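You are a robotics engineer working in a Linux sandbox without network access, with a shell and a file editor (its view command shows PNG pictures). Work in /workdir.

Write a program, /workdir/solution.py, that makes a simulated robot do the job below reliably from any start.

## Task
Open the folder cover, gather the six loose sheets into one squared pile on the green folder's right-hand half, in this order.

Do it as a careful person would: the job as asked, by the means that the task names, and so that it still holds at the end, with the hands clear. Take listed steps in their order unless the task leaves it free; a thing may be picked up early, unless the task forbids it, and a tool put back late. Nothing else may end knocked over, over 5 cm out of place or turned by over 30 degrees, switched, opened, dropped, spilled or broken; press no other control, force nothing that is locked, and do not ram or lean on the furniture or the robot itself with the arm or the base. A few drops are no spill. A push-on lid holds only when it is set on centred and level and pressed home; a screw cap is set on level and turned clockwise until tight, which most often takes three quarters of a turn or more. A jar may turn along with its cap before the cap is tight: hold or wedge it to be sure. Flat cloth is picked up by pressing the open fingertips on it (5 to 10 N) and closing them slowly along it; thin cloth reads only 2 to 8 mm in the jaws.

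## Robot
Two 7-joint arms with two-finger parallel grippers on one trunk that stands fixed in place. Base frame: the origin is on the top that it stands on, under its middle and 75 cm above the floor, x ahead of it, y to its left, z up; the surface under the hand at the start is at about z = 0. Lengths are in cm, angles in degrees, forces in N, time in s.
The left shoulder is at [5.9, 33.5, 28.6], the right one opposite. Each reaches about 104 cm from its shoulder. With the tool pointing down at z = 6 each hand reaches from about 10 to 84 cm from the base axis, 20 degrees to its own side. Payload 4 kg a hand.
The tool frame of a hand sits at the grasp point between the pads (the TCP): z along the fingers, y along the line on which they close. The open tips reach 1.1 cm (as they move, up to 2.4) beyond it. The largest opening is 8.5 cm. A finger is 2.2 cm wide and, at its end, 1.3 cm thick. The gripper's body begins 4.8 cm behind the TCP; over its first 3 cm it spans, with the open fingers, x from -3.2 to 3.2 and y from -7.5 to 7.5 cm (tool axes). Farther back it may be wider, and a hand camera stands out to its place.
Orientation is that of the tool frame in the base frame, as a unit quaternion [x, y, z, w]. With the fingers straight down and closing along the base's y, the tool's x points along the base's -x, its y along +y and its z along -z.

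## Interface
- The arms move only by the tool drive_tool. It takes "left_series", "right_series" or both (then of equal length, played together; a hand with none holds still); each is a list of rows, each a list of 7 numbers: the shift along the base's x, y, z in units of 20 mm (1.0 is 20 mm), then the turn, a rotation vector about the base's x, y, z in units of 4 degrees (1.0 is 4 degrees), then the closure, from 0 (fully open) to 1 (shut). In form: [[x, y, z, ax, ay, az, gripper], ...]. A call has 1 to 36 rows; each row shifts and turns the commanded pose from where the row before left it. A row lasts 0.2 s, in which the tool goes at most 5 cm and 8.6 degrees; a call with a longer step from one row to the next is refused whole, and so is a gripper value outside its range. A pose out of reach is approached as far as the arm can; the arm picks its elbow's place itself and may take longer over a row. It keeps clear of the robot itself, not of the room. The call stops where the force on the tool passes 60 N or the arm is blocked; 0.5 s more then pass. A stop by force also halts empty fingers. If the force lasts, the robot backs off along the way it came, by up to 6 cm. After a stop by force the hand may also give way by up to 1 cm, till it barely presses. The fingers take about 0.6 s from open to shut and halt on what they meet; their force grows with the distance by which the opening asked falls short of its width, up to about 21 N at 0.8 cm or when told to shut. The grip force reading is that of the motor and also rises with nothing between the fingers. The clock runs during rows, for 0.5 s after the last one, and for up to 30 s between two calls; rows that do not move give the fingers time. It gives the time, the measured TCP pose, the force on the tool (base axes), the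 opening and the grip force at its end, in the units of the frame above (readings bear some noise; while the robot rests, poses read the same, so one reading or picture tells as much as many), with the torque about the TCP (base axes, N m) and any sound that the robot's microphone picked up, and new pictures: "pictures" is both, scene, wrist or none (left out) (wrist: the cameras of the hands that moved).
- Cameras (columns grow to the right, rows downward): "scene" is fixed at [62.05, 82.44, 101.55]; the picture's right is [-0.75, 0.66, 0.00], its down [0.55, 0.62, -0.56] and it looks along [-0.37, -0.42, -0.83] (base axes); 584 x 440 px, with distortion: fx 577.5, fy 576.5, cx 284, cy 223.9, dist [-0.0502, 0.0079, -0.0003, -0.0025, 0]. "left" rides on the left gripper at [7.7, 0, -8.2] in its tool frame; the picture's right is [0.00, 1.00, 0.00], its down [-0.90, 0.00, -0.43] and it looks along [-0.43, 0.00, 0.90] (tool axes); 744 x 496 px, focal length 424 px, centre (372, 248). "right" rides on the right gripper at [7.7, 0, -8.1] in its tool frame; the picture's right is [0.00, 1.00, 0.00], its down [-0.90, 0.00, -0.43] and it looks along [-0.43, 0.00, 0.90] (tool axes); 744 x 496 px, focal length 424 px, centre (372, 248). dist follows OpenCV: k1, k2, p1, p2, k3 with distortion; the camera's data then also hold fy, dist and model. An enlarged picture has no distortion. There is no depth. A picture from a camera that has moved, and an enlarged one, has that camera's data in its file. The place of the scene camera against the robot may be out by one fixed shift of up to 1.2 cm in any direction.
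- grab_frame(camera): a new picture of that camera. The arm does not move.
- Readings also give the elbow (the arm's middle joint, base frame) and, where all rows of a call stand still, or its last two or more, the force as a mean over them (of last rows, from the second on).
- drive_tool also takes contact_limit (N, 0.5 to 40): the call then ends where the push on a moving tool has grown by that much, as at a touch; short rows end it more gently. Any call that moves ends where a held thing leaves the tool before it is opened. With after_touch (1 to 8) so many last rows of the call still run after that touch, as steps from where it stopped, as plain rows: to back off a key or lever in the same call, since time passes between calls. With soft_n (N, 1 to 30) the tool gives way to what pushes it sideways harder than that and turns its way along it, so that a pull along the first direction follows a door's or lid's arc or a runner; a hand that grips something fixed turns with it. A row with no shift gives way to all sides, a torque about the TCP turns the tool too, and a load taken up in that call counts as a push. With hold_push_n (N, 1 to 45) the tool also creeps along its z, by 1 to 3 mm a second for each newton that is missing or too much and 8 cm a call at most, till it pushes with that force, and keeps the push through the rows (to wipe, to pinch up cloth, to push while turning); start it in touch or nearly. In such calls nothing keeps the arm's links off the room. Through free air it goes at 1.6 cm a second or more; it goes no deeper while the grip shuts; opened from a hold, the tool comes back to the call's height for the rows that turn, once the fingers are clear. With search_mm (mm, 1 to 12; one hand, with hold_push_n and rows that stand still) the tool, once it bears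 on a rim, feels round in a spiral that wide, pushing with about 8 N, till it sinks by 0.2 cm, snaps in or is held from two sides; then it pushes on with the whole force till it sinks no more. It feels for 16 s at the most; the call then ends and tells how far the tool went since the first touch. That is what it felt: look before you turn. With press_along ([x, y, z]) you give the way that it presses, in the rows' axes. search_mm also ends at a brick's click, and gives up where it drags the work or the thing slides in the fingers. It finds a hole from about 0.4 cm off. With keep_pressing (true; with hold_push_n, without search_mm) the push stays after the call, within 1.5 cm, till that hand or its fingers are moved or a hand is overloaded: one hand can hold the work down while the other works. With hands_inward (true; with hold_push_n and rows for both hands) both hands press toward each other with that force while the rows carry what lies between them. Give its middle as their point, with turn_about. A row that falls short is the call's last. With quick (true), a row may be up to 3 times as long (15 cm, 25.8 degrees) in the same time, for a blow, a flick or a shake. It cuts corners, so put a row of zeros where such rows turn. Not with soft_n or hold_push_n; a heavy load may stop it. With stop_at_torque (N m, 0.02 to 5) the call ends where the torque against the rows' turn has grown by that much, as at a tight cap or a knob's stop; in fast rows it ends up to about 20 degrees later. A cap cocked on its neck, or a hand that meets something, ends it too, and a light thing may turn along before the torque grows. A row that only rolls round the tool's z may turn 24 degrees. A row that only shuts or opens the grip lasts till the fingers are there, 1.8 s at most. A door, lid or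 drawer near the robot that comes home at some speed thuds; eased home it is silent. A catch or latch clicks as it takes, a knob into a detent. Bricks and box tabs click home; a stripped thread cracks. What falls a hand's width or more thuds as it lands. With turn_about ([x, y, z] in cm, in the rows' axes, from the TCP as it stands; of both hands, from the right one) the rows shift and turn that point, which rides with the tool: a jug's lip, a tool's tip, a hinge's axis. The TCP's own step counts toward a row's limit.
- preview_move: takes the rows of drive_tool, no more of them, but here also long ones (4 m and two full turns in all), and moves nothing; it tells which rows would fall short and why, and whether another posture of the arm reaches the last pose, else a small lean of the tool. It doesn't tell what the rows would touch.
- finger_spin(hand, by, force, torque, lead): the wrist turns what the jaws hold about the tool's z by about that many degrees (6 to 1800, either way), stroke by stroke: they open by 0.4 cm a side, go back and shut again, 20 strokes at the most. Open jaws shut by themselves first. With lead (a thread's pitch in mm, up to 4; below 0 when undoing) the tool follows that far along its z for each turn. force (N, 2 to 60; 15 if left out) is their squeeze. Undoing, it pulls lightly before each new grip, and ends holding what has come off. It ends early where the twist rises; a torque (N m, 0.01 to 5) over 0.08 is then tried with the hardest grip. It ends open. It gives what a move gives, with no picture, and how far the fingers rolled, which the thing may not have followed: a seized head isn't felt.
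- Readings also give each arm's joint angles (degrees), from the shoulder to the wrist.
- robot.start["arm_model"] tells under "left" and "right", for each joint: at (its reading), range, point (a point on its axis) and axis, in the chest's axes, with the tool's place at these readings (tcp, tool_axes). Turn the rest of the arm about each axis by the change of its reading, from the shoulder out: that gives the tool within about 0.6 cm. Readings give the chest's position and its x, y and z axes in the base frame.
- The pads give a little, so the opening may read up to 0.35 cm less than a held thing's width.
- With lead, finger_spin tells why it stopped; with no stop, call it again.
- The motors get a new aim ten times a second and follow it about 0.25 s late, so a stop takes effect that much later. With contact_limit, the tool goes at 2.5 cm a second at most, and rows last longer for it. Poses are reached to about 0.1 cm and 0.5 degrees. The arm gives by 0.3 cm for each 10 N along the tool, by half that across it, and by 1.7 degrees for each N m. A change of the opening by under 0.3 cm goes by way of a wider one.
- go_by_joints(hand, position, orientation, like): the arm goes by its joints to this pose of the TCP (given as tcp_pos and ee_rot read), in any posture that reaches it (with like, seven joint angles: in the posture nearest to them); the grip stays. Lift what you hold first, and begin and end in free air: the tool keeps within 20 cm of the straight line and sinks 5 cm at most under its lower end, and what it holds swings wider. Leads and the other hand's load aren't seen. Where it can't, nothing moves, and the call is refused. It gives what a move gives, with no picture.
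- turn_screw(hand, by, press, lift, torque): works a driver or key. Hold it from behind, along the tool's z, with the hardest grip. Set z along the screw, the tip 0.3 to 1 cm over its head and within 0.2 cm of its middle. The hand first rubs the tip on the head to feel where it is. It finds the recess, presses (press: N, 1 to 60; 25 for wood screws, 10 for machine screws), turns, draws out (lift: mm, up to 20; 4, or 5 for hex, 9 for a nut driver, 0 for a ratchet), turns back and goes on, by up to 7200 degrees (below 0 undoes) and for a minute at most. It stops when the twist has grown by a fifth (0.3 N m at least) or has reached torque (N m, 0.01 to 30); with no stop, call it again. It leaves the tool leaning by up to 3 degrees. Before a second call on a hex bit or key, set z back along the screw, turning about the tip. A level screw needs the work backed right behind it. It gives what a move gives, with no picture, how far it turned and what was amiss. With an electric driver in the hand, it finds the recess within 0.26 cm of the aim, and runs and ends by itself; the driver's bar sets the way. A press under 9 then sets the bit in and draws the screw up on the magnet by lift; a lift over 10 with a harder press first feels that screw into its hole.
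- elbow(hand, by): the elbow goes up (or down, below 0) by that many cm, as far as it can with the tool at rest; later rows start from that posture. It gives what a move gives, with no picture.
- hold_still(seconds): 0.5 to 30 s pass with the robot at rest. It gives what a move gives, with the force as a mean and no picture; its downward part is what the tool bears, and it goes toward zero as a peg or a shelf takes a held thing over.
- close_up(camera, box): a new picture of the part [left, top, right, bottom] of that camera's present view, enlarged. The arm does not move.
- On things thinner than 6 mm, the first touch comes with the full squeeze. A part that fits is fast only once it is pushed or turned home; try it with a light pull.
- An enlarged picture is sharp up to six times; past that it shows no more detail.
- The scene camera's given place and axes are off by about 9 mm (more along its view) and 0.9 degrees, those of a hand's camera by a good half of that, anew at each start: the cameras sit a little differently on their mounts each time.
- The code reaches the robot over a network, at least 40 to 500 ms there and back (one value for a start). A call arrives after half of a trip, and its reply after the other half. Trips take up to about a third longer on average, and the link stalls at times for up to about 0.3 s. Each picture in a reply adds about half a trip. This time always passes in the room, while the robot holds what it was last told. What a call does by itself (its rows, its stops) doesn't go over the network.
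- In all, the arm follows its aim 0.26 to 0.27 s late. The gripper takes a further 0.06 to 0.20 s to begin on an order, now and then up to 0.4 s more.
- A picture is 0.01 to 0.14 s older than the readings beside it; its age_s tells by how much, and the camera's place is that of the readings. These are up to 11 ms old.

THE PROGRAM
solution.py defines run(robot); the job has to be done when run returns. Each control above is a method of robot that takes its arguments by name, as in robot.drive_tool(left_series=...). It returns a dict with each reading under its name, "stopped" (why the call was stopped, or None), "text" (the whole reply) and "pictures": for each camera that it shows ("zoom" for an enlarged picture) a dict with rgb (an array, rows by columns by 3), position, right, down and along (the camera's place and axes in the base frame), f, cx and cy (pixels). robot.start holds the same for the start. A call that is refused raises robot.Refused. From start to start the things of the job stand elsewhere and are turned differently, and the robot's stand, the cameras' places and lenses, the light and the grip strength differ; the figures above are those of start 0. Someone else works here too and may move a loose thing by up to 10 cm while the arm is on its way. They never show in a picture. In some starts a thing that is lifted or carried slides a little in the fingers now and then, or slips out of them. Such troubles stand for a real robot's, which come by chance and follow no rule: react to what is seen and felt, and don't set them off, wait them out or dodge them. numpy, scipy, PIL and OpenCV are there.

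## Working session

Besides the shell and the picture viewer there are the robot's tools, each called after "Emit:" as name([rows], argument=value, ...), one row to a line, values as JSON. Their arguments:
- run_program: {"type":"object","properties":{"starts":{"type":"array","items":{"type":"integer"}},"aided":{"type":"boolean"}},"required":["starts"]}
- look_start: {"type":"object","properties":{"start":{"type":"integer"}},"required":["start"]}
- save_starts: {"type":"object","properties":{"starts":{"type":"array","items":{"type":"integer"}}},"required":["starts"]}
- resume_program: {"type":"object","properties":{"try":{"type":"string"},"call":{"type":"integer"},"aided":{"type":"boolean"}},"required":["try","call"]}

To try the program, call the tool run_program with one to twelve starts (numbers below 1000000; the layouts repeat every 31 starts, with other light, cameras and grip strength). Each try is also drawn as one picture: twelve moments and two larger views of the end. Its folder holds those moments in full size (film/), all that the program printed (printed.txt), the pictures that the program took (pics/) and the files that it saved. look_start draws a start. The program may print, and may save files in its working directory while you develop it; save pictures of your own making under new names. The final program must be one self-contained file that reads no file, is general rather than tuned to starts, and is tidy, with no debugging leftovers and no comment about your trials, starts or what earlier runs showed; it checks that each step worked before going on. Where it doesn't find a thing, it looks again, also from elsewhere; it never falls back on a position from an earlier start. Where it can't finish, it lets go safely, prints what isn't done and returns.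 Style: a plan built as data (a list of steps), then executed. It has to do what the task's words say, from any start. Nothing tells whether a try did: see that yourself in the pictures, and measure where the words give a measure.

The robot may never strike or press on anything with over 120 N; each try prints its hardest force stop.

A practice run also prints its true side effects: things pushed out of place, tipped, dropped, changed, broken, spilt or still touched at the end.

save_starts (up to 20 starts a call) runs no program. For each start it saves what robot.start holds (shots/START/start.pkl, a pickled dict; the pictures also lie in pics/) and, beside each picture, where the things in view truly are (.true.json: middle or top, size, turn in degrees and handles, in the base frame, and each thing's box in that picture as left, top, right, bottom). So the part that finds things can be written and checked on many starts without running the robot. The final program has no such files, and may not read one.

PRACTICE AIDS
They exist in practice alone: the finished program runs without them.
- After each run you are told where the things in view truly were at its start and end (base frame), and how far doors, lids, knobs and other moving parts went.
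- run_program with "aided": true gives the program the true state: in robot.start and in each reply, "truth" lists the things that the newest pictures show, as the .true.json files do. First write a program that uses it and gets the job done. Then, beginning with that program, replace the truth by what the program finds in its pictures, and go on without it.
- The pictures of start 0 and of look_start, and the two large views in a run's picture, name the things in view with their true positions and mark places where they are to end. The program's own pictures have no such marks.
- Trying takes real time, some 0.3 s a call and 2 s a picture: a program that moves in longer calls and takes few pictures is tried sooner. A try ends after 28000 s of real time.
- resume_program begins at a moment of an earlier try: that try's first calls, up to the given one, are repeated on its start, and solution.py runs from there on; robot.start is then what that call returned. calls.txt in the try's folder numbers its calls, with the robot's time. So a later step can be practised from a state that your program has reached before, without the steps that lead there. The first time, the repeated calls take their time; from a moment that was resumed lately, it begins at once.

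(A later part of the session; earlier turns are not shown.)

```bash
cd /workdir; for i in 0 1 2 3 4 5; do echo "=== $i"; grep -v "parked\|^start\|BRUSHED" dev/log$i.txt | cut -c1-250; done
```

```text
=== 0
({}, (90, 2, (0.3, 0.7)))
drawn in t23 (41.80 33.48 a10.4 z0.1) (43.60 21.90 a7.7 z0.1) (41.65 6.35 a-7.1 z0.1) (43.25 13.55 a-0.6 z0.2) (35.35 29.62 a-3.4 z0.2) (32.80 11.60 a-0.4 z0.2)
closed 90/2.5 t61 (39.35 9.30 a0.0 z0.1) (41.30 5.85 a3.3 z0.1) (40.00 4.60 a0.0 z0.2) (41.15 8.90 a4.8 z0.2) (33.85 9.20 a-8.7 z0.3) (30.92 4.48 a2.6 z0.4)
closed 0/1.8 t86 (36.95 10.05 a-1.7 z0.1) (38.80 6.55 a1.4 z0.1) (37.45 5.33 a-1.8 z0.1) (38.52 9.60 a2.5 z0.2) (35.12 9.95 a-7.5 z0.3) (34.30 4.20 a1.9 z0.4)
closed 90/2.5 t110 (37.05 9.30 a-0.4 z0.1) (38.97 5.83 a2.6 z0.1) (37.65 4.55 a-0.6 z0.1) (38.70 8.87 a3.8 z0.2) (35.40 8.88 a-5.9 z0.3) (34.80 3.90 a1.5 z0.4)
stroke 90/12 t115 (38.05 7.55 a0.2 z0.1) (39.80 5.60 a0.4 z0.1) (38.20 5.70 a-1.9 z0.2) (39.90 7.55 a0.2 z0.2) (36.40 6.87 a-6.3 z0.3) (35.10 5.58 a0.3 z0.3)
stroke 90/5 t119 (38.45 7.00 a0.0 z0.1) (40.30 6.25 a0.2 z0.1) (38.75 6.33 a-2.0 z0.2) (40.50 7.05 a0.2 z0.2) (36.85 6.55 a-4.3 z0.4) (35.30 6.20 a0.8 z0.5)
stroke 90/1 t125 (38.60 6.85 a0.2 z0.1) (40.50 6.40 a0.4 z0.1) (38.90 6.55 a-1.7 z0.2) (40.75 6.85 a0.2 z0.2) (36.88 6.57 a-2.6 z0.6) (35.23 6.45 a1.0 z0.7)
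closed 0/-0.3 t149 (36.20 6.85 a0.2 z0.1) (36.75 6.53 a0.1 z0.1) (36.30 6.82 a-0.3 z0.2) (36.75 6.80 a0.0 z0.3) (36.48 6.73 a-2.4 z0.3) (36.25 6.45 a0.6 z0.3)
closed 90/1.0 t172 (36.25 6.85 a0.2 z0.1) (36.75 6.55 a0.2 z0.1) (36.30 6.85 a-0.2 z0.2) (36.73 6.80 a0.0 z0.2) (36.48 6.70 a-2.3 z0.3) (36.25 6.45 a0.6 z0.3)
stroke 90/0 t176 (35.62 6.65 a0.2 z2.2) (36.10 6.65 a0.2 z2.2) (35.70 6.65 a0.2 z2.2) (36.20 6.65 a0.2 z2.2) (36.00 6.65 a0.2 z2.3) (35.60 6.65 a0.2 z2.3)
free t179 (35.80 7.17 a1.4 z0.1) (36.23 7.15 a1.4 z0.1) (35.80 7.15 a1.0 z0.2) (36.30 7.10 a0.8 z0.2) (36.00 7.10 a0.8 z0.3) (35.60 7.10 a0.8 z0.3)
arched 90 2 0.3 t188 (35.80 7.00 a1.4 z0.0-1.1) (36.25 7.05 a1.2 z0.0-1.1) (35.80 7.00 a1.0 z0.1-1.1) (36.23 7.03 a0.9 z0.1-1.2) (36.00 7.00 a1.0 z0.2-1.2) (35.62 7.00 a1.0 z0.2-1.3) F [-0.6  7.9 12.1] [-0.6 -7.3 13.1]
  up t190 (35.60 7.10 a0.8 z0.0-2.7) (36.05 7.12 a0.7 z0.0-2.7) (35.60 7.08 a0.7 z0.1-2.7) (36.05 7.10 a0.6 z0.1-2.8) (35.82 7.10 a0.6 z0.1-2.8) (35.45 7.10 a0.6 z0.2-2.8) F [0.2 0.4 0.1] [ 0.2 -0.1  1. ]
  up t192 (35.55 6.75 a0.6 z0.0-0.1) (36.03 7.02 a0.9 z0.1-3.7) (35.53 7.00 a1.0 z0.1-3.7) (36.03 7.02 a0.9 z0.1-3.8) (35.80 7.02 a0.9 z0.6-3.8) (35.40 7.02 a0.9 z0.7-3.9) F [-0.4 -0.4 -0.2] [-0.4 -0.3  0.8]
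  down t194 (35.55 6.75 a0.6 z0.0-0.2) (36.00 7.17 a0.7 z0.0-2.7) (35.50 7.17 a0.7 z0.1-2.7) (36.00 7.17 a0.7 z0.1-2.8) (35.75 7.20 a0.6 z0.1-2.8) (35.40 7.20 a0.6 z0.2-2.8) F [0.6 0.1 0.5] [-0.3 -0.2  2.1]
  loose t196 (35.65 4.80 a0.4 z0.0-0.1) (36.10 5.65 a1.0 z0.0-0.1) (35.60 5.65 a1.0 z0.1-0.2) (36.10 5.65 a1.0 z0.1-0.2) (35.85 5.65 a1.0 z0.2-0.3) (35.48 5.65 a1.0 z0.2-0.3) F [-0.1  0.2 -0.4] [-0.5  0.3  2.1]
arched 90 2 0.7 t201 (35.60 5.23 a0.7 z0.0-1.8) (36.05 5.60 a0.8 z0.1-3.1) (35.60 5.60 a0.8 z0.1-3.2) (36.05 5.62 a0.7 z0.2-3.2) (35.85 5.62 a0.7 z0.3-3.2) (35.45 5.65 a0.8 z0.3-3.3) F [ 0.6  6.9 12. ] [ 0.9 -1.6 11.9]
  up t203 (35.50 5.25 a0.6 z0.0-2.5) (35.95 5.58 a0.7 z0.1-3.5) (35.45 5.60 a0.8 z0.2-3.6) (35.95 5.60 a0.8 z0.3-3.6) (35.75 5.58 a0.7 z0.4-3.6) (35.35 5.58 a0.7 z0.4-3.7) F [-0.3  1.7  3.1] [-0.3 -0.6  3.3]
  up t205 (35.30 4.85 a0.2 z0.0-0.1) (35.80 4.75 a1.0 z0.0-0.2) (35.35 5.50 a0.6 z1.1-4.6) (35.85 5.50 a0.6 z1.2-4.6) (35.65 5.53 a0.5 z1.3-4.7) (35.25 5.53 a0.5 z1.3-4.7) F [ 0.3 -0.3  0. ] [-0.3 -0.2 -0.5]
  down t207 (35.35 4.80 a0.0 z0.0-0.1) (35.80 4.70 a0.8 z0.0-0.2) (35.40 5.50 a0.2 z0.1-3.6) (35.85 5.45 a0.4 z0.2-3.7) (35.65 5.48 a0.3 z0.2-3.7) (35.25 5.48 a0.3 z0.3-3.8) F [-0.2  1.   2.6] [ 0.1 -0.1  1.3]
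  loose t209 (34.85 6.60 a-2.7 z0.0-0.1) (35.85 2.85 a1.0 z0.0-0.1) (35.45 4.40 a0.4 z0.1-0.2) (35.95 4.40 a0.4 z0.1-0.2) (35.70 4.40 a0.4 z0.1-0.3) (35.35 4.40 a0.4 z0.2-0.3) F [ 0.3 -0.3  2.1] [-0.9  1.1  2.5]
=== 1
({'lean': 4}, (0, 2, (0.45, 1.0)))
drawn in t35 (47.80 36.50 a9.5 z0.1) (46.62 27.25 a9.7 z0.1) (42.40 11.20 a-7.0 z0.1) (45.05 18.05 a-5.8 z0.2) (38.50 33.62 a-1.1 z0.3) (34.35 17.17 a-4.7 z0.2)
closed 90/2.5 t73 (49.53 10.58 a17.5 z0.1) (47.23 6.58 a2.8 z0.1) (41.95 5.65 a0.2 z0.2) (45.50 6.50 a2.7 z0.2) (40.95 6.95 a10.7 z0.3) (33.90 5.65 a0.2 z0.4)
closed 0/1.8 t101 (40.65 8.82 a25.1 z4.7) (39.55 4.77 a9.1 z4.9) (35.15 3.35 a6.2 z0.8) (38.17 4.53 a8.9 z3.7) (35.35 4.80 a15.1 z2.2) (34.77 4.55 a-4.7 z1.5)
closed 90/2.5 t126 (43.20 7.50 a22.0 z4.0) (41.50 4.28 a4.9 z4.2) (36.35 3.60 a1.7 z4.8) (39.83 4.30 a4.8 z4.8) (36.75 4.32 a11.0 z5.5) (35.18 4.05 a-2.5 z5.8)
stroke 90/12 t132 (42.05 6.93 a18.2 z6.1) (40.43 4.40 a4.1 z6.3) (34.95 4.03 a2.8 z6.9) (38.52 4.35 a4.5 z6.6) (34.73 4.15 a6.0 z7.0) (33.70 4.10 a1.7 z7.1)
stroke 90/5 t137 (41.77 6.90 a16.8 z6.5) (39.42 4.38 a3.4 z6.7) (33.70 4.17 a2.4 z7.1) (37.27 4.35 a3.5 z6.9) (33.45 4.17 a4.7 z7.2) (31.85 4.20 a2.1 z7.3)
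stroke 90/1 t141 (41.58 6.78 a15.7 z6.5) (37.95 4.15 a0.6 z6.6) (32.20 4.22 a0.1 z6.8) (35.77 4.23 a1.3 z6.8) (31.93 4.18 a2.2 z6.9) (30.05 4.38 a-0.1 z7.0)
closed 0/-0.3 t168 (38.38 5.50 a23.8 z4.2) (37.30 2.30 a0.4 z3.3) (30.05 5.88 a-22.9 z1.8) (32.45 8.20 a-49.5 z10.2) (30.07 11.10 a-47.6 z11.1) (29.92 12.78 a-39.1 z13.9)
closed 90/1.0 t194 (40.62 8.17 a22.7 z2.0) (38.30 4.88 a2.0 z1.6) (29.73 7.38 a-18.5 z1.6) (31.85 6.62 a-32.6 z5.4) (29.45 7.60 a-25.3 z5.9) (28.38 8.12 a-23.0 z6.0)
stroke 90/0 t199 (41.43 8.62 a22.5 z2.5) (38.65 5.45 a3.2 z2.8) (28.62 6.80 a-11.0 z3.4) (31.07 6.70 a-27.1 z8.7) (28.35 7.22 a-18.2 z9.0) (27.35 7.75 a-16.7 z9.3)
free t202 (41.55 7.75 a21.5 z1.3) (38.50 4.55 a2.9 z1.8) (28.75 6.68 a-14.3 z2.1) (30.25 6.80 a69.7 z13.4) (28.85 6.77 a75.9 z13.5) (28.62 7.33 a73.2 z13.6)
arched 0 2 0.5 t224 (38.27 -7.93 a12.2 z0.0-2.4) (34.45 -9.75 a-10.1 z0.0-3.5) (28.42 20.38 a-38.2 z0.0-0.7) (23.02 26.80 a-64.0 z0.0-1.0) (21.68 28.03 a-57.6 z0.0-1.2) (21.27 28.40 a-60.1 z0.0-1.4) F [ 0.7  4.4 10.6] [ 0.  -2.1 13.4]
  up t226 (38.35 -8.43 a13.0 z0.0-2.6) (34.58 -10.35 a-9.3 z0.0-3.5) (28.38 20.40 a-38.2 z0.0-0.7) (23.00 26.80 a-64.2 z0.0-0.9) (21.68 28.05 a-57.6 z0.0-1.1) (21.30 28.43 a-60.3 z0.0-1.2) F [0.7 1.3 4.7] [0.7 0.  5.8]
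  up t229 (38.25 -8.43 a13.7 z0.1-2.4) (34.48 -10.47 a-8.8 z0.0-3.4) (28.35 20.35 a-38.6 z0.0-0.7) (23.02 26.88 a-64.5 z0.0-0.8) (21.68 28.10 a-57.9 z0.0-0.8) (21.33 28.45 a-60.8 z0.0-0.8) F [ 0.2 -0.5 -0.4] [ 0.7 -0.4  0.5]
  down t231 (38.25 -8.43 a13.7 z0.1-2.4) (34.48 -10.47 a-8.8 z0.0-3.4) (28.35 20.35 a-38.6 z0.0-0.7) (23.02 26.88 a-64.5 z0.0-0.8) (21.68 28.10 a-57.9 z0.0-0.8) (21.33 28.45 a-60.8 z0.0-0.8) F [ 0.1 -0.4 -0.7] [ 0.4 -0.4 -0.1]
  loose t233 (38.25 -8.43 a13.7 z0.1-2.5) (34.50 -10.47 a-8.8 z0.0-3.5) (28.35 20.35 a-38.6 z0.0-0.7) (23.02 26.88 a-64.5 z0.0-0.8) (21.68 28.10 a-57.9 z0.0-0.8) (21.25 28.45 a-61.2 z0.0-0.8) F [-0.1 -0.7 -0.5] [ 0.  -0.3  0.2]
STOP stopped in row 16 (right hand): the arm was blocked (hand on the other arm); the commanded pose is now the measured one [] {'left': array([  40.9,    4.9,    1.2, -321.2,   -2. ,    0.9,    0. ]), 'right': array([  15.8,   21.9,    1.3, -142.2, 
arched 0 2 1.0 t240 (33.45 -3.00 a14.6 z0.0-1.6) (29.65 -5.00 a-6.9 z0.0-2.5) (29.08 25.88 a-38.8 z0.0-0.7) (23.80 32.48 a-64.9 z0.0-0.8) (22.43 33.80 a-58.3 z0.0-0.9) (22.02 34.15 a-61.5 z0.1-0.9) F [ 0.3 -0.3  2.6] [ 0.7 -0.8  2.7]
  up t242 (33.40 -2.95 a14.8 z0.0-1.6) (29.60 -5.00 a-6.5 z0.0-2.5) (29.08 25.85 a-38.9 z0.0-0.7) (23.77 32.45 a-64.7 z0.0-0.8) (22.43 33.73 a-58.3 z0.0-0.8) (22.00 34.12 a-61.4 z0.1-0.8) F [-0.3  0.2 -0.1] [ 0.  -0.5 -0.2]
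STOP stopped in row 2 (left hand): the arm was blocked (upper arm on the other arm); the commanded pose is now the measured one [] {'left': array([  40.8,    4.6,    1.7, -321.2,   -2.2,    0.8,    0. ]), 'right': array([  15.7,   21.8,    1.7, -142.
  up t243 (33.40 -2.95 a14.8 z0.0-1.6) (29.60 -5.00 a-6.5 z0.0-2.5) (29.08 25.88 a-38.8 z0.0-0.7) (23.77 32.45 a-64.7 z0.0-0.8) (22.43 33.73 a-58.3 z0.0-0.8) (22.00 34.12 a-61.4 z0.1-0.9) F [-0.3 -0.5  0.9] [0.9 0.4 0.4]
  down t245 (33.42 -3.00 a14.8 z0.0-1.6) (29.62 -5.00 a-6.5 z0.0-2.5) (29.08 25.88 a-39.1 z0.0-0.7) (23.80 32.52 a-64.9 z0.0-0.8) (22.45 33.83 a-58.4 z0.0-0.9) (22.02 34.18 a-61.7 z0.1-0.9) F [-1.3  1.7 13. ] [-0.2 -2.5 11. ]
STOP stopped in row 4 (right hand): the arm was blocked (arm near the robot's body); the commanded pose is now the measured one [] {'left': array([  41.7,    4.1,    1.2, -321.3,   -1.8,    0.3,    0. ]), 'right': array([  15. ,   22.5,    1.2, -142.
  loose t247 (34.32 -3.70 a14.8 z0.0-1.8) (30.50 -5.70 a-6.5 z0.0-2.7) (28.30 26.37 a-40.0 z0.0-0.8) (23.17 33.20 a-66.0 z0.0-0.8) (21.85 34.58 a-59.5 z0.0-0.8) (21.43 34.88 a-62.2 z0.1-0.9) F [0.1 0.4 1.1] [ 0.5 -1.1  2.4]
=== 2
({'lean': 4, 'force': 16, 'af': 16}, (90, -12, (0.3, 0.8)))
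drawn in t26 (45.10 40.62 a6.1 z0.1) (45.60 28.43 a4.3 z0.1) (42.30 11.32 a-7.4 z0.1) (44.55 18.45 a-6.2 z0.1) (38.08 36.10 a-5.6 z0.2) (33.90 17.55 a-5.4 z0.2)
closed 90/2.5 t66 (45.65 10.40 a9.9 z0.1) (46.10 6.88 a4.3 z0.1) (41.50 6.05 a0.2 z0.2) (43.90 8.03 a1.4 z0.2) (39.45 9.27 a10.4 z0.3) (33.15 5.97 a1.1 z0.4)
closed 0/1.8 t94 (38.73 10.18 a12.4 z1.1) (39.38 6.65 a6.8 z1.6) (34.97 5.58 a2.0 z0.5) (37.33 7.65 a3.3 z1.0) (35.75 8.55 a9.3 z0.9) (34.73 5.55 a-2.9 z0.5)
closed 90/2.5 t120 (38.67 7.28 a11.0 z0.1) (39.30 4.68 a5.1 z0.1) (35.08 3.95 a0.2 z0.4) (37.55 5.45 a4.6 z0.4) (36.05 6.30 a10.7 z0.4) (34.60 4.15 a-1.4 z0.5)
stroke 90/12 t126 (38.17 6.58 a7.8 z0.9) (38.73 5.97 a4.9 z1.3) (34.27 5.38 a4.9 z1.4) (36.57 6.40 a7.4 z1.4) (35.35 6.22 a7.3 z1.5) (34.23 5.85 a-0.8 z1.8)
stroke 90/5 t131 (38.05 6.18 a3.8 z3.9) (38.52 6.20 a3.7 z3.9) (34.10 5.85 a3.9 z4.2) (36.50 6.07 a4.0 z4.1) (35.23 5.97 a3.8 z4.2) (33.30 6.20 a0.4 z4.4)
stroke 90/1 t136 (38.13 6.12 a2.8 z4.5) (38.65 6.12 a2.6 z4.5) (34.18 5.92 a3.0 z4.9) (36.50 6.22 a4.0 z4.9) (34.60 6.22 a3.4 z4.9) (30.97 6.38 a0.1 z5.8)
closed 0/-0.3 t162 (37.12 6.45 a3.3 z0.1) (37.40 6.48 a3.2 z0.1) (36.90 5.48 a1.3 z0.3) (37.50 6.25 a2.3 z0.4) (36.95 6.00 a1.5 z0.4) (37.12 6.45 a-4.2 z0.4)
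closed 90/1.0 t187 (37.17 6.25 a3.7 z0.1) (37.27 6.30 a3.9 z0.1) (37.02 5.67 a1.4 z0.6) (37.50 6.33 a3.8 z0.6) (37.17 6.03 a2.8 z0.7) (37.30 6.22 a-2.6 z0.7)
stroke 90/0 t192 (36.92 6.27 a2.4 z4.5) (36.97 6.30 a2.5 z4.5) (35.27 6.23 a0.5 z4.6) (35.68 6.30 a0.6 z4.8) (35.42 6.33 a0.5 z4.8) (35.28 6.52 a-1.6 z4.9)
free t196 (36.67 6.45 a2.1 z0.1) (36.75 6.45 a2.1 z0.1) (34.90 6.50 a-0.4 z0.2) (35.33 6.50 a-0.4 z0.2) (35.02 6.50 a-0.8 z0.3) (34.90 6.70 a-2.7 z0.3)
arched 90 -12 0.3 t209 (37.08 5.10 a3.1 z0.0-0.1) (37.12 5.12 a3.0 z0.0-0.1) (35.35 5.15 a0.6 z0.1-0.2) (35.70 5.20 a0.4 z0.1-0.2) (35.45 5.15 a0.2 z0.1-0.3) (35.33 5.22 a-2.2 z0.2-0.3) F [-1.1  5.7 15.4] [-0.5 -7.9 15.5]
  up t211 (37.05 5.10 a2.7 z0.0-1.1) (37.05 5.12 a2.6 z0.0-1.2) (35.30 5.12 a0.3 z0.1-1.3) (35.65 5.12 a-0.1 z0.1-1.3) (35.40 5.17 a-0.3 z0.1-1.4) (35.27 5.20 a-2.5 z0.1-1.5) F [0.1 1.3 5.7] [-0.9 -2.2  4.7]
  up t213 (37.00 5.05 a2.9 z0.0-0.1) (37.05 5.05 a2.9 z0.0-0.1) (35.25 5.10 a0.4 z0.1-0.2) (35.60 5.10 a0.0 z0.1-0.2) (35.35 5.10 a0.0 z0.1-0.3) (35.20 5.20 a-2.3 z0.2-0.3) F [ 0.2 -0.6  0.5] [ 0.3 -0.3  0.7]
  down t216 (37.00 5.05 a2.9 z0.0-0.1) (37.05 5.08 a2.8 z0.0-0.1) (35.25 5.05 a0.2 z0.1-0.2) (35.65 5.10 a0.0 z0.1-0.3) (35.40 5.10 a-0.4 z0.1-0.3) (35.25 5.15 a-2.5 z0.2-0.4) F [-0.6 -0.1 10.2] [-0.8  0.7  7. ]
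  loose t218 (36.95 3.35 a3.5 z0.0-0.1) (36.98 3.38 a3.4 z0.0-0.1) (35.20 3.35 a1.0 z0.1-0.2) (35.55 3.35 a0.6 z0.1-0.3) (35.35 3.35 a0.2 z0.1-0.3) (35.23 3.40 a-2.3 z0.2-0.4) F [ 0.1 -2.7  6.4] [0.3 1.  5.4]
arched 90 -12 0.8 t224 (37.15 2.40 a4.6 z0.0-3.1) (37.18 2.40 a4.6 z0.0-3.1) (35.33 2.25 a2.7 z0.0-3.7) (35.72 2.28 a2.2 z0.1-3.8) (35.48 2.25 a1.9 z0.1-3.8) (35.40 2.27 a-0.9 z0.0-3.9) F [-1.2  5.6 16.6] [-1.5  2.1 15.4]
  up t226 (37.17 2.20 a4.6 z0.0-3.2) (37.23 2.20 a4.6 z0.0-3.3) (35.38 2.10 a2.7 z0.0-3.7) (35.75 2.15 a2.3 z0.0-3.7) (35.52 2.15 a1.9 z0.1-3.8) (35.43 2.12 a-0.7 z0.0-3.8) F [0.6 2.5 6.9] [-0.9 -0.2  8.8]
  up t228 (37.20 2.05 a4.3 z0.0-0.1) (37.25 2.00 a4.4 z0.0-0.1) (35.38 1.80 a3.1 z0.1-0.2) (35.75 1.87 a2.8 z0.1-0.2) (35.48 1.95 a2.1 z0.1-0.3) (35.40 2.10 a-0.4 z0.2-0.3) F [-0.7  0.4 -0.4] [-0.9 -0.1 -0.6]
  down t231 (37.20 2.05 a4.3 z0.0-0.1) (37.25 2.00 a4.4 z0.0-0.1) (35.38 1.80 a3.1 z0.1-0.2) (35.75 1.87 a2.8 z0.1-0.3) (35.52 1.95 a2.1 z0.1-0.3) (35.40 2.10 a-0.4 z0.2-0.4) F [-0.6 -0.1  7.9] [-0.3  1.5 10.8]
  loose t233 (37.30 0.13 a4.5 z0.0-0.1) (37.35 0.10 a4.6 z0.0-0.1) (35.48 -0.12 a3.4 z0.1-0.2) (35.88 -0.05 a2.9 z0.1-0.3) (35.62 0.00 a2.3 z0.1-0.3) (35.50 0.20 a-0.4 z0.2-0.4) F [ 1.  -2.1  5.8] [0.4 0.7 4.2]
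=== 3
({'force': 16, 'af': 16}, (0, -12, (0.5, 1.0)))
drawn in t22 (47.60 38.98 a3.8 z0.1) (47.60 26.40 a2.7 z0.1) (42.40 11.25 a-7.6 z0.1) (45.10 17.80 a-9.5 z0.1) (40.27 34.05 a-5.8 z0.2) (34.30 17.65 a-7.6 z0.2)
closed 90/2.5 t60 (46.40 10.40 a0.4 z0.1) (46.10 6.92 a-4.7 z0.1) (40.70 5.85 a0.2 z0.2) (43.35 8.75 a-8.5 z0.2) (40.05 9.75 a-6.6 z0.3) (31.88 7.52 a-6.7 z0.4)
closed 0/1.8 t86 (39.55 10.00 a1.5 z0.1) (39.30 6.47 a-3.6 z0.1) (34.90 5.35 a1.4 z0.1) (37.50 8.30 a-7.3 z0.2) (35.15 9.58 a-4.2 z0.3) (35.00 8.70 a-3.3 z0.3)
closed 90/2.5 t109 (39.30 9.55 a1.0 z0.1) (39.02 6.08 a-4.0 z0.1) (34.90 4.92 a0.9 z0.1) (37.47 7.85 a-7.9 z0.2) (35.15 9.15 a-4.6 z0.3) (35.00 8.30 a-3.7 z0.3)
stroke 90/12 t113 (39.85 8.00 a0.0 z0.1) (39.60 6.15 a0.2 z0.1) (35.15 6.25 a1.7 z0.2) (37.17 7.85 a-1.7 z0.2) (35.00 8.00 a0.4 z0.3) (34.90 7.05 a1.4 z0.3)
stroke 90/5 t118 (39.50 7.40 a0.0 z0.1) (39.00 6.65 a0.2 z0.1) (34.50 6.65 a1.4 z0.2) (36.35 7.40 a0.0 z0.2) (34.45 7.40 a0.0 z0.3) (34.30 6.65 a0.6 z0.3)
stroke 90/1 t122 (39.50 7.10 a0.0 z0.4) (38.97 7.10 a0.0 z0.4) (34.45 7.10 a0.0 z0.5) (36.15 7.10 a0.0 z0.5) (34.25 7.10 a0.0 z0.6) (34.08 7.10 a0.0 z0.6)
closed 0/-0.3 t145 (37.75 6.80 a0.0 z0.1) (37.65 6.85 a0.6 z0.1) (36.90 7.10 a0.0 z0.2) (37.70 7.10 a0.0 z0.2) (36.90 7.25 a-0.2 z0.3) (36.95 7.20 a0.0 z0.3)
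closed 90/1.0 t167 (37.40 6.88 a0.1 z0.1) (37.35 6.92 a0.7 z0.1) (36.75 7.15 a0.2 z0.2) (37.40 7.17 a0.1 z0.2) (36.75 7.30 a0.0 z0.3) (36.75 7.30 a0.0 z0.3)
stroke 90/0 t172 (37.40 7.05 a-0.2 z2.3) (37.30 7.02 a-0.3 z2.3) (36.70 7.05 a-0.2 z2.4) (37.30 7.02 a-0.3 z2.4) (36.60 7.02 a-0.3 z2.4) (36.60 7.02 a-0.3 z2.5)
free t174 (37.40 7.00 a-0.4 z0.1) (37.30 7.00 a-0.4 z0.1) (36.70 7.00 a-0.4 z0.2) (37.30 7.00 a-0.4 z0.2) (36.60 7.00 a-0.4 z0.3) (36.60 7.00 a-0.4 z0.3)
arched 0 -12 0.5 t196 (37.40 7.00 a-0.4 z0.0-0.1) (37.30 7.00 a-0.4 z0.0-0.1) (36.70 7.00 a-0.4 z0.1-0.2) (37.30 7.00 a-0.4 z0.1-0.2) (36.60 7.00 a-0.4 z0.2-0.3) (36.60 7.00 a-0.4 z0.2-0.3) F [ 8.8  0.8 14.5] [-8.5 -0.3 14.5]
  up t197 (37.40 7.00 a-0.4 z0.0-0.1) (37.30 6.97 a-0.3 z0.0-0.1) (36.70 7.00 a-0.4 z0.1-0.2) (37.30 7.00 a-0.4 z0.1-0.2) (36.60 7.00 a-0.4 z0.2-0.3) (36.60 7.00 a-0.4 z0.2-0.3) F [ 5.1 -0.7  9.9] [-2.6  0.4  4.8]
  up t200 (37.40 7.00 a-0.4 z0.0-0.1) (37.30 7.00 a-0.4 z0.0-0.1) (36.70 7.00 a-0.4 z0.1-0.2) (37.30 7.00 a-0.4 z0.1-0.2) (36.60 7.00 a-0.4 z0.2-0.3) (36.60 7.00 a-0.4 z0.2-0.3) F [-0.3  0.  -0.7] [0.  0.6 0. ]
  down t202 (37.40 7.00 a-0.4 z0.0-0.1) (37.30 7.00 a-0.4 z0.0-0.1) (36.70 7.00 a-0.4 z0.1-0.2) (37.30 7.00 a-0.4 z0.1-0.2) (36.60 7.00 a-0.4 z0.2-0.3) (36.60 7.00 a-0.4 z0.2-0.3) F [ 0.8 -0.3  0.5] [-0.3 -0.4 -1. ]
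  loose t203 (37.40 7.00 a-0.4 z0.0-0.1) (37.30 7.00 a-0.4 z0.0-0.1) (36.70 7.00 a-0.4 z0.1-0.2) (37.30 7.00 a-0.4 z0.1-0.2) (36.60 7.00 a-0.4 z0.2-0.3) (36.60 7.00 a-0.4 z0.2-0.3) F [-1.  -0.7 -0.7] [ 0.1 -0.1  0.5]
arched 0 -12 1.0 t208 (37.40 7.00 a-0.4 z0.0-0.1) (37.30 7.00 a-0.4 z0.0-0.1) (36.70 7.00 a-0.4 z0.1-0.2) (37.30 7.00 a-0.4 z0.1-0.2) (36.60 7.00 a-0.4 z0.2-0.3) (36.60 7.00 a-0.4 z0.2-0.3) F [ 7.7  0.5 15.4] [-9.2 -0.9 17.4]
  up t210 (37.40 7.00 a-0.4 z0.0-0.1) (37.30 6.97 a-0.3 z0.0-0.1) (36.70 7.00 a-0.4 z0.1-0.2) (37.30 7.00 a-0.4 z0.1-0.2) (36.60 7.00 a-0.4 z0.1-0.3) (36.70 6.95 a-0.2 z0.2-0.3) F [ 5.3 -0.4  9.5] [-3.8  0.1  6.1]
  up t212 (37.33 7.00 a0.0 z0.0-0.1) (37.25 7.00 a0.0 z0.0-0.1) (36.60 7.00 a0.0 z0.1-0.2) (37.15 7.00 a0.0 z0.1-0.2) (36.55 7.00 a0.0 z0.2-0.3) (36.60 7.00 a0.0 z0.2-0.3) F [-0.1 -0.1 -0.3] [-0.7  0.  -0.1]
  down t214 (37.30 7.00 a0.0 z0.0-0.1) (37.25 7.00 a0.0 z0.0-0.1) (36.60 7.00 a0.0 z0.1-0.2) (37.15 7.00 a0.0 z0.1-0.2) (36.55 7.00 a0.0 z0.2-0.3) (36.60 7.00 a0.0 z0.2-0.3) F [ 0.9 -0.4 -0.2] [-1.6 -0.3  0.2]
  loose t216 (37.30 7.00 a0.0 z0.0-0.1) (37.25 7.00 a0.0 z0.0-0.1) (36.60 7.00 a0.0 z0.1-0.2) (37.15 7.00 a0.0 z0.1-0.2) (36.55 7.00 a0.0 z0.2-0.3) (36.60 7.00 a0.0 z0.2-0.3) F [-1.  -0.3  0.6] [0.3 0.2 0.6]
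=== 4
({'lean': 3, 'af': 8}, (90, -25, (0.4, 1.0)))
drawn in t26 (41.15 36.90 a5.2 z0.1) (43.20 22.98 a6.3 z0.1) (41.65 6.32 a-7.1 z0.1) (43.15 13.60 a-1.5 z0.2) (35.32 30.55 a-3.9 z0.2) (32.67 11.80 a-1.5 z0.2)
closed 90/2.5 t65 (43.50 8.70 a17.0 z0.1) (44.48 6.05 a7.5 z0.1) (40.40 4.30 a0.0 z0.2) (41.65 7.30 a4.4 z0.2) (35.15 6.98 a-5.1 z0.3) (31.90 4.25 a1.7 z0.4)
closed 0/1.8 t92 (38.23 8.67 a14.9 z2.7) (39.02 6.15 a6.7 z3.1) (35.12 4.42 a-1.1 z1.5) (36.35 7.45 a3.3 z2.5) (34.68 7.15 a-5.4 z1.1) (34.25 3.90 a0.4 z1.3)
closed 90/2.5 t116 (38.88 6.10 a12.3 z0.5) (39.10 4.55 a5.0 z0.8) (34.77 4.00 a-0.4 z0.2) (36.20 5.65 a1.4 z0.4) (34.45 5.45 a-7.1 z0.3) (34.05 3.90 a0.4 z0.4)
stroke 90/12 t122 (40.07 5.70 a4.5 z0.5) (40.40 5.20 a0.4 z0.7) (36.12 5.30 a-0.8 z0.5) (37.65 5.60 a0.0 z0.5) (35.73 5.80 a-4.8 z0.5) (35.23 5.22 a1.3 z0.6)
stroke 90/5 t128 (38.57 6.22 a5.1 z3.1) (38.85 5.93 a1.3 z3.1) (34.62 5.88 a1.1 z3.3) (35.88 5.90 a1.4 z3.3) (33.65 5.85 a1.2 z3.4) (32.52 5.97 a3.4 z3.5)
stroke 90/1 t132 (37.55 6.28 a5.8 z5.9) (37.05 5.78 a-0.5 z6.1) (30.68 5.92 a-0.7 z5.7) (31.77 5.92 a-0.7 z5.8) (29.30 5.98 a-0.9 z5.6) (28.65 6.08 a-0.7 z5.6)
closed 0/-0.3 t159 (36.52 6.20 a5.3 z2.0) (36.58 5.90 a0.4 z2.4) (36.15 6.03 a-0.3 z2.5) (36.65 5.97 a-0.1 z2.7) (36.23 6.07 a-0.5 z2.7) (36.27 6.20 a0.4 z2.7)
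closed 90/1.0 t182 (36.35 5.80 a5.2 z1.0) (36.27 5.70 a0.4 z1.1) (35.77 5.75 a-0.2 z1.2) (36.27 5.75 a0.2 z1.2) (35.75 5.75 a-0.2 z1.3) (35.90 5.75 a0.2 z1.4)
stroke 90/0 t187 (35.20 6.88 a5.7 z3.6) (32.45 6.60 a0.6 z3.5) (31.68 6.60 a1.4 z3.5) (32.15 6.60 a1.4 z3.6) (31.55 6.68 a0.3 z3.6) (31.70 6.70 a0.2 z3.6)
free t190 (35.35 6.78 a5.5 z0.6) (32.50 6.65 a1.0 z0.3) (31.75 6.65 a1.4 z0.3) (32.20 6.70 a1.5 z0.4) (31.60 6.70 a0.4 z0.4) (31.80 6.70 a0.4 z0.4)
STOP stopped in row 2 (right hand): the arm was blocked (upper arm on something outside); the commanded pose is now the measured one [] {'left': array([  32.2,   19.8,    8.3, -268.3,   24.9,    0. ,    0. ]), 'right': array([ 31.4,  -6.9,   7.4, -89
arched 90 -25 0.4 t205 (35.35 6.78 a5.5 z0.0-0.6) (32.50 6.65 a1.0 z0.0-0.3) (31.75 6.65 a1.4 z0.0-0.3) (32.20 6.70 a1.5 z0.1-0.4) (31.60 6.70 a0.4 z0.1-0.4) (31.80 6.70 a0.4 z0.1-0.4) F [ 0.  -0.2  1.1] [ 0.   0.4 -0.3]
  up t207 (35.35 6.78 a5.5 z0.0-0.6) (32.50 6.65 a1.0 z0.0-0.3) (31.75 6.65 a1.4 z0.0-0.3) (32.20 6.70 a1.5 z0.1-0.4) (31.60 6.70 a0.4 z0.1-0.4) (31.80 6.70 a0.4 z0.1-0.4) F [-0.1 -0.3  0.9] [0.  1.1 0.4]
  up t209 (35.35 6.78 a5.5 z0.0-0.6) (32.50 6.65 a1.0 z0.0-0.3) (31.75 6.65 a1.4 z0.0-0.3) (32.20 6.70 a1.5 z0.1-0.4) (31.60 6.70 a0.4 z0.1-0.4) (31.80 6.70 a0.4 z0.1-0.4) F [0.4 0.7 0.3] [-0.9 -0.1 -0.4]
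  down t212 (35.35 6.78 a5.5 z0.0-0.6) (32.50 6.65 a1.0 z0.0-0.3) (31.75 6.65 a1.4 z0.0-0.3) (32.20 6.70 a1.5 z0.1-0.4) (31.60 6.70 a0.4 z0.1-0.4) (31.80 6.70 a0.4 z0.1-0.4) F [0.  0.1 0. ] [ 0.4  0.  -0.4]
  loose t214 (35.35 6.78 a5.5 z0.0-0.6) (32.50 6.65 a1.0 z0.0-0.3) (31.75 6.65 a1.4 z0.0-0.3) (32.20 6.70 a1.5 z0.1-0.4) (31.60 6.70 a0.4 z0.1-0.4) (31.80 6.70 a0.4 z0.1-0.4) F [0.  0.9 0.1] [ 0.1 -0.2  0.3]
SHORT  ['left hand out of reach, approached as far as the arm can: row 3 (row 3: joint 7 at its end (1 is at the shoulder); short by 0.5 cm and 0.0 degrees)'] {'left': array([  32.2,   19.4,    3.1, -268.4,   24.9,   -0.1,    0. ]), 'right': array([ 
arched 90 -25 1.0 t218 (35.35 6.78 a5.5 z0.0-0.6) (32.50 6.65 a1.0 z0.0-0.3) (31.75 6.65 a1.4 z0.0-0.3) (32.20 6.70 a1.5 z0.1-0.4) (31.60 6.70 a0.4 z0.1-0.4) (31.80 6.70 a0.4 z0.1-0.4) F [-0.5 -0.3 -0.3] [ 4.3 -5.2 12.1]
  up t220 (35.35 6.78 a5.5 z0.0-0.6) (32.50 6.65 a1.0 z0.0-0.3) (31.75 6.65 a1.4 z0.0-0.3) (32.20 6.70 a1.5 z0.1-0.4) (31.60 6.70 a0.4 z0.1-0.4) (31.80 6.70 a0.4 z0.1-0.4) F [-0.2  0.6  0.6] [ 1.2 -2.3  6.1]
  up t222 (35.35 6.78 a5.5 z0.0-0.6) (32.50 6.65 a1.0 z0.0-0.3) (31.75 6.65 a1.4 z0.0-0.3) (32.20 6.70 a1.5 z0.1-0.4) (31.60 6.70 a0.4 z0.1-0.4) (31.80 6.70 a0.4 z0.1-0.4) F [ 0.5 -0.7 -0.7] [-0.5  0.   0.4]
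  down t224 (35.35 6.78 a5.5 z0.0-0.6) (32.50 6.65 a1.0 z0.0-0.3) (31.75 6.65 a1.4 z0.0-0.3) (32.20 6.70 a1.5 z0.1-0.4) (31.60 6.70 a0.4 z0.1-0.4) (31.80 6.70 a0.4 z0.1-0.4) F [0.2 0.2 0. ] [0.1 0.1 6.3]
STOP stopped in row 4 (right hand): the arm was blocked (upper arm on something outside); the commanded pose is now the measured one [] {'left': array([  32.2,   20.7,    3.5, -268.3,   24.9,    0. ,    0. ]), 'right': array([ 33.1,  -6.5,   1.8, -88
  loose t226 (35.35 6.78 a5.5 z0.0-0.6) (32.50 6.65 a1.0 z0.0-0.3) (31.75 6.65 a1.4 z0.0-0.3) (32.20 6.70 a1.5 z0.1-0.4) (31.60 6.70 a0.4 z0.1-0.4) (31.80 6.70 a0.4 z0.1-0.4) F [ 0.3  0.  -0.1] [ 0.9 -1.3  0.4]
=== 5
({'lean': 3}, (90, 0, (0.2, 1.2)))
drawn in t21 (47.57 37.88 a6.9 z0.1) (47.00 26.95 a-0.2 z0.1) (42.42 11.25 a-7.5 z0.1) (45.08 17.73 a-9.8 z0.2) (39.85 35.65 a-11.5 z0.2) (34.27 17.75 a-7.5 z0.2)
closed 90/2.5 t58 (49.12 10.45 a15.8 z0.1) (47.65 6.45 a-6.6 z0.1) (40.95 5.35 a0.6 z0.2) (43.05 7.90 a-3.5 z0.2) (38.85 8.15 a-12.8 z0.3) (31.85 5.25 a0.6 z0.4)
closed 0/1.8 t85 (39.67 10.12 a15.8 z3.3) (38.85 6.18 a-7.6 z3.3) (34.90 4.65 a-0.2 z0.8) (36.90 7.13 a-4.2 z1.8) (36.10 7.58 a-14.6 z2.0) (34.90 4.47 a-4.0 z1.1)
closed 90/2.5 t109 (40.48 7.35 a14.7 z1.3) (38.73 4.97 a-8.1 z1.8) (34.38 4.33 a0.1 z1.8) (36.33 5.60 a-3.3 z1.9) (35.40 6.35 a-13.3 z1.9) (33.73 4.32 a-0.3 z2.3)
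stroke 90/12 t113 (40.15 7.40 a13.5 z1.7) (36.90 6.40 a-3.7 z1.1) (32.80 6.10 a3.7 z1.2) (34.70 7.30 a0.4 z1.1) (33.70 7.95 a-9.7 z1.0) (32.08 6.05 a2.9 z1.2)
stroke 90/5 t123 (39.75 7.52 a9.7 z1.4) (37.02 6.92 a-2.8 z1.0) (32.70 6.67 a2.8 z1.1) (34.57 7.78 a-0.5 z0.9) (33.65 8.50 a-9.9 z0.8) (31.90 6.65 a1.4 z1.1)
stroke 90/1 t127 (38.25 7.70 a11.2 z1.8) (35.55 7.27 a-2.1 z1.9) (31.32 7.02 a1.3 z2.2) (33.22 8.15 a-2.2 z2.3) (31.80 9.43 a-11.9 z3.4) (28.57 7.15 a-0.2 z5.0)
closed 0/-0.3 t153 (37.33 8.53 a8.9 z2.3) (35.88 8.33 a-3.0 z2.9) (34.30 8.50 a5.5 z4.8) (35.38 9.77 a2.3 z5.1) (34.48 10.85 a-9.1 z6.0) (34.65 8.22 a1.0 z6.2)
closed 90/1.0 t176 (38.75 5.72 a8.9 z2.3) (36.20 5.22 a-2.5 z2.5) (34.12 5.28 a4.3 z8.7) (35.48 6.48 a1.8 z7.4) (34.00 7.38 a-6.3 z7.8) (36.18 6.25 a-2.0 z7.8)
stroke 90/0 t181 (38.25 7.40 a8.2 z2.3) (35.92 7.05 a-2.0 z2.1) (32.98 6.62 a6.0 z6.1) (34.27 7.20 a1.8 z5.1) (33.00 8.03 a-3.9 z4.3) (36.38 7.37 a0.1 z6.3)
free t184 (38.27 8.00 a8.1 z1.6) (35.90 7.72 a-2.1 z1.8) (32.75 7.23 a7.1 z3.7) (34.15 7.80 a2.6 z3.0) (32.90 8.60 a-3.8 z3.0) (36.23 7.45 a-1.4 z3.2)
arched 90 0 0.2 t192 (38.55 7.83 a6.9 z0.0-1.9) (36.12 7.53 a-3.9 z0.0-2.1) (33.10 7.20 a4.6 z0.2-5.2) (34.48 7.75 a0.4 z0.1-4.3) (33.35 8.45 a-4.2 z0.1-4.1) (36.78 7.85 a1.4 z0.2-4.4) F [ 0.4 -0.4 18.6] [-0.3 -7.5 10.7]
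  up t193 (38.50 8.12 a6.5 z0.0-2.0) (36.05 7.83 a-4.5 z0.0-2.3) (32.95 7.50 a4.2 z0.2-4.1) (34.42 8.03 a0.1 z0.0-3.6) (33.45 8.60 a-4.4 z0.1-4.3) (36.88 7.75 a0.8 z0.2-5.0) F [-0.4  1.5  1.3] [ 0.8 -1.8  0.7]
  up t195 (38.58 8.38 a5.9 z0.0-1.9) (36.17 8.15 a-4.5 z0.0-2.8) (32.92 7.73 a3.9 z0.1-3.8) (34.40 8.12 a-0.3 z0.0-4.1) (33.52 8.65 a-4.2 z0.1-5.2) (36.68 7.62 a0.7 z0.1-5.9) F [-0.5  0.6 -0.5] [0.1 0.3 0.2]
  down t197 (38.53 8.43 a6.4 z0.0-1.7) (36.10 8.12 a-4.4 z0.0-2.0) (32.98 7.67 a4.3 z0.1-3.7) (34.50 8.05 a0.0 z0.1-3.5) (33.55 8.62 a-3.7 z0.1-4.5) (36.85 7.80 a0.4 z0.1-4.9) F [0.6 0.2 1.3] [-0.2 -0.8  2.4]
  loose t199 (38.62 8.47 a6.0 z0.0-1.6) (36.20 8.28 a-4.4 z0.0-1.7) (33.02 7.90 a4.2 z0.1-4.1) (34.50 8.30 a0.0 z0.1-3.3) (33.70 8.85 a-3.8 z0.1-3.0) (36.62 9.47 a-1.3 z0.1-3.4) F [ 0.1 -0.5  2.6] [ 0.9  0.2 -0.2]
arched 90 0 1.2 t203 (38.20 8.18 a5.9 z0.1-7.1) (35.50 7.80 a-5.6 z0.0-6.9) (33.83 8.32 a2.3 z1.0-8.7) (34.80 8.53 a-1.8 z0.2-8.1) (33.88 9.30 a-4.3 z0.1-8.7) (38.20 8.72 a-0.3 z3.6-9.9) F [-0.4  2.8 10. ] [  2.  -12.2  13.4]
  up t205 (38.68 9.12 a5.4 z0.0-4.9) (36.00 8.80 a-6.1 z0.0-4.3) (34.02 9.38 a0.5 z1.0-8.6) (35.10 9.65 a-2.7 z0.3-7.9) (34.17 10.35 a-5.5 z0.1-8.3) (38.43 8.95 a0.0 z3.4-10.3) F [0.3 1.4 1.7] [ 1.2 -3.3  1.7]
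  up t207 (39.02 9.90 a4.6 z0.0-1.7) (36.53 9.67 a-6.4 z0.0-2.6) (33.27 9.22 a2.1 z0.1-3.8) (34.70 9.42 a-0.5 z0.0-5.8) (33.65 9.98 a-3.4 z0.1-7.5) (37.32 9.18 a-2.7 z0.7-9.6) F [ 0.1  0.3 -0.4] [ 0.4 -0.3  0. ]
  down t209 (38.85 10.10 a4.2 z0.0-1.8) (36.40 9.90 a-6.7 z0.0-1.8) (33.20 9.45 a1.6 z0.3-4.4) (34.60 9.28 a-2.1 z0.1-4.4) (33.65 9.70 a-5.4 z0.1-6.8) (37.25 9.38 a-2.6 z0.6-8.7) F [0.2 0.5 2.3] [-1.1 -1.2  2.7]
  loose t211 (38.73 10.53 a3.9 z0.0-1.7) (36.30 10.33 a-7.0 z0.0-1.8) (33.08 9.93 a1.3 z0.2-4.5) (34.55 9.60 a-3.1 z0.1-4.0) (33.60 9.82 a-6.7 z0.1-3.9) (36.38 9.10 a-7.1 z0.5-4.3) F [ 0.1 -0.5 -0.2] [-0.1  0.1  0.1]
```

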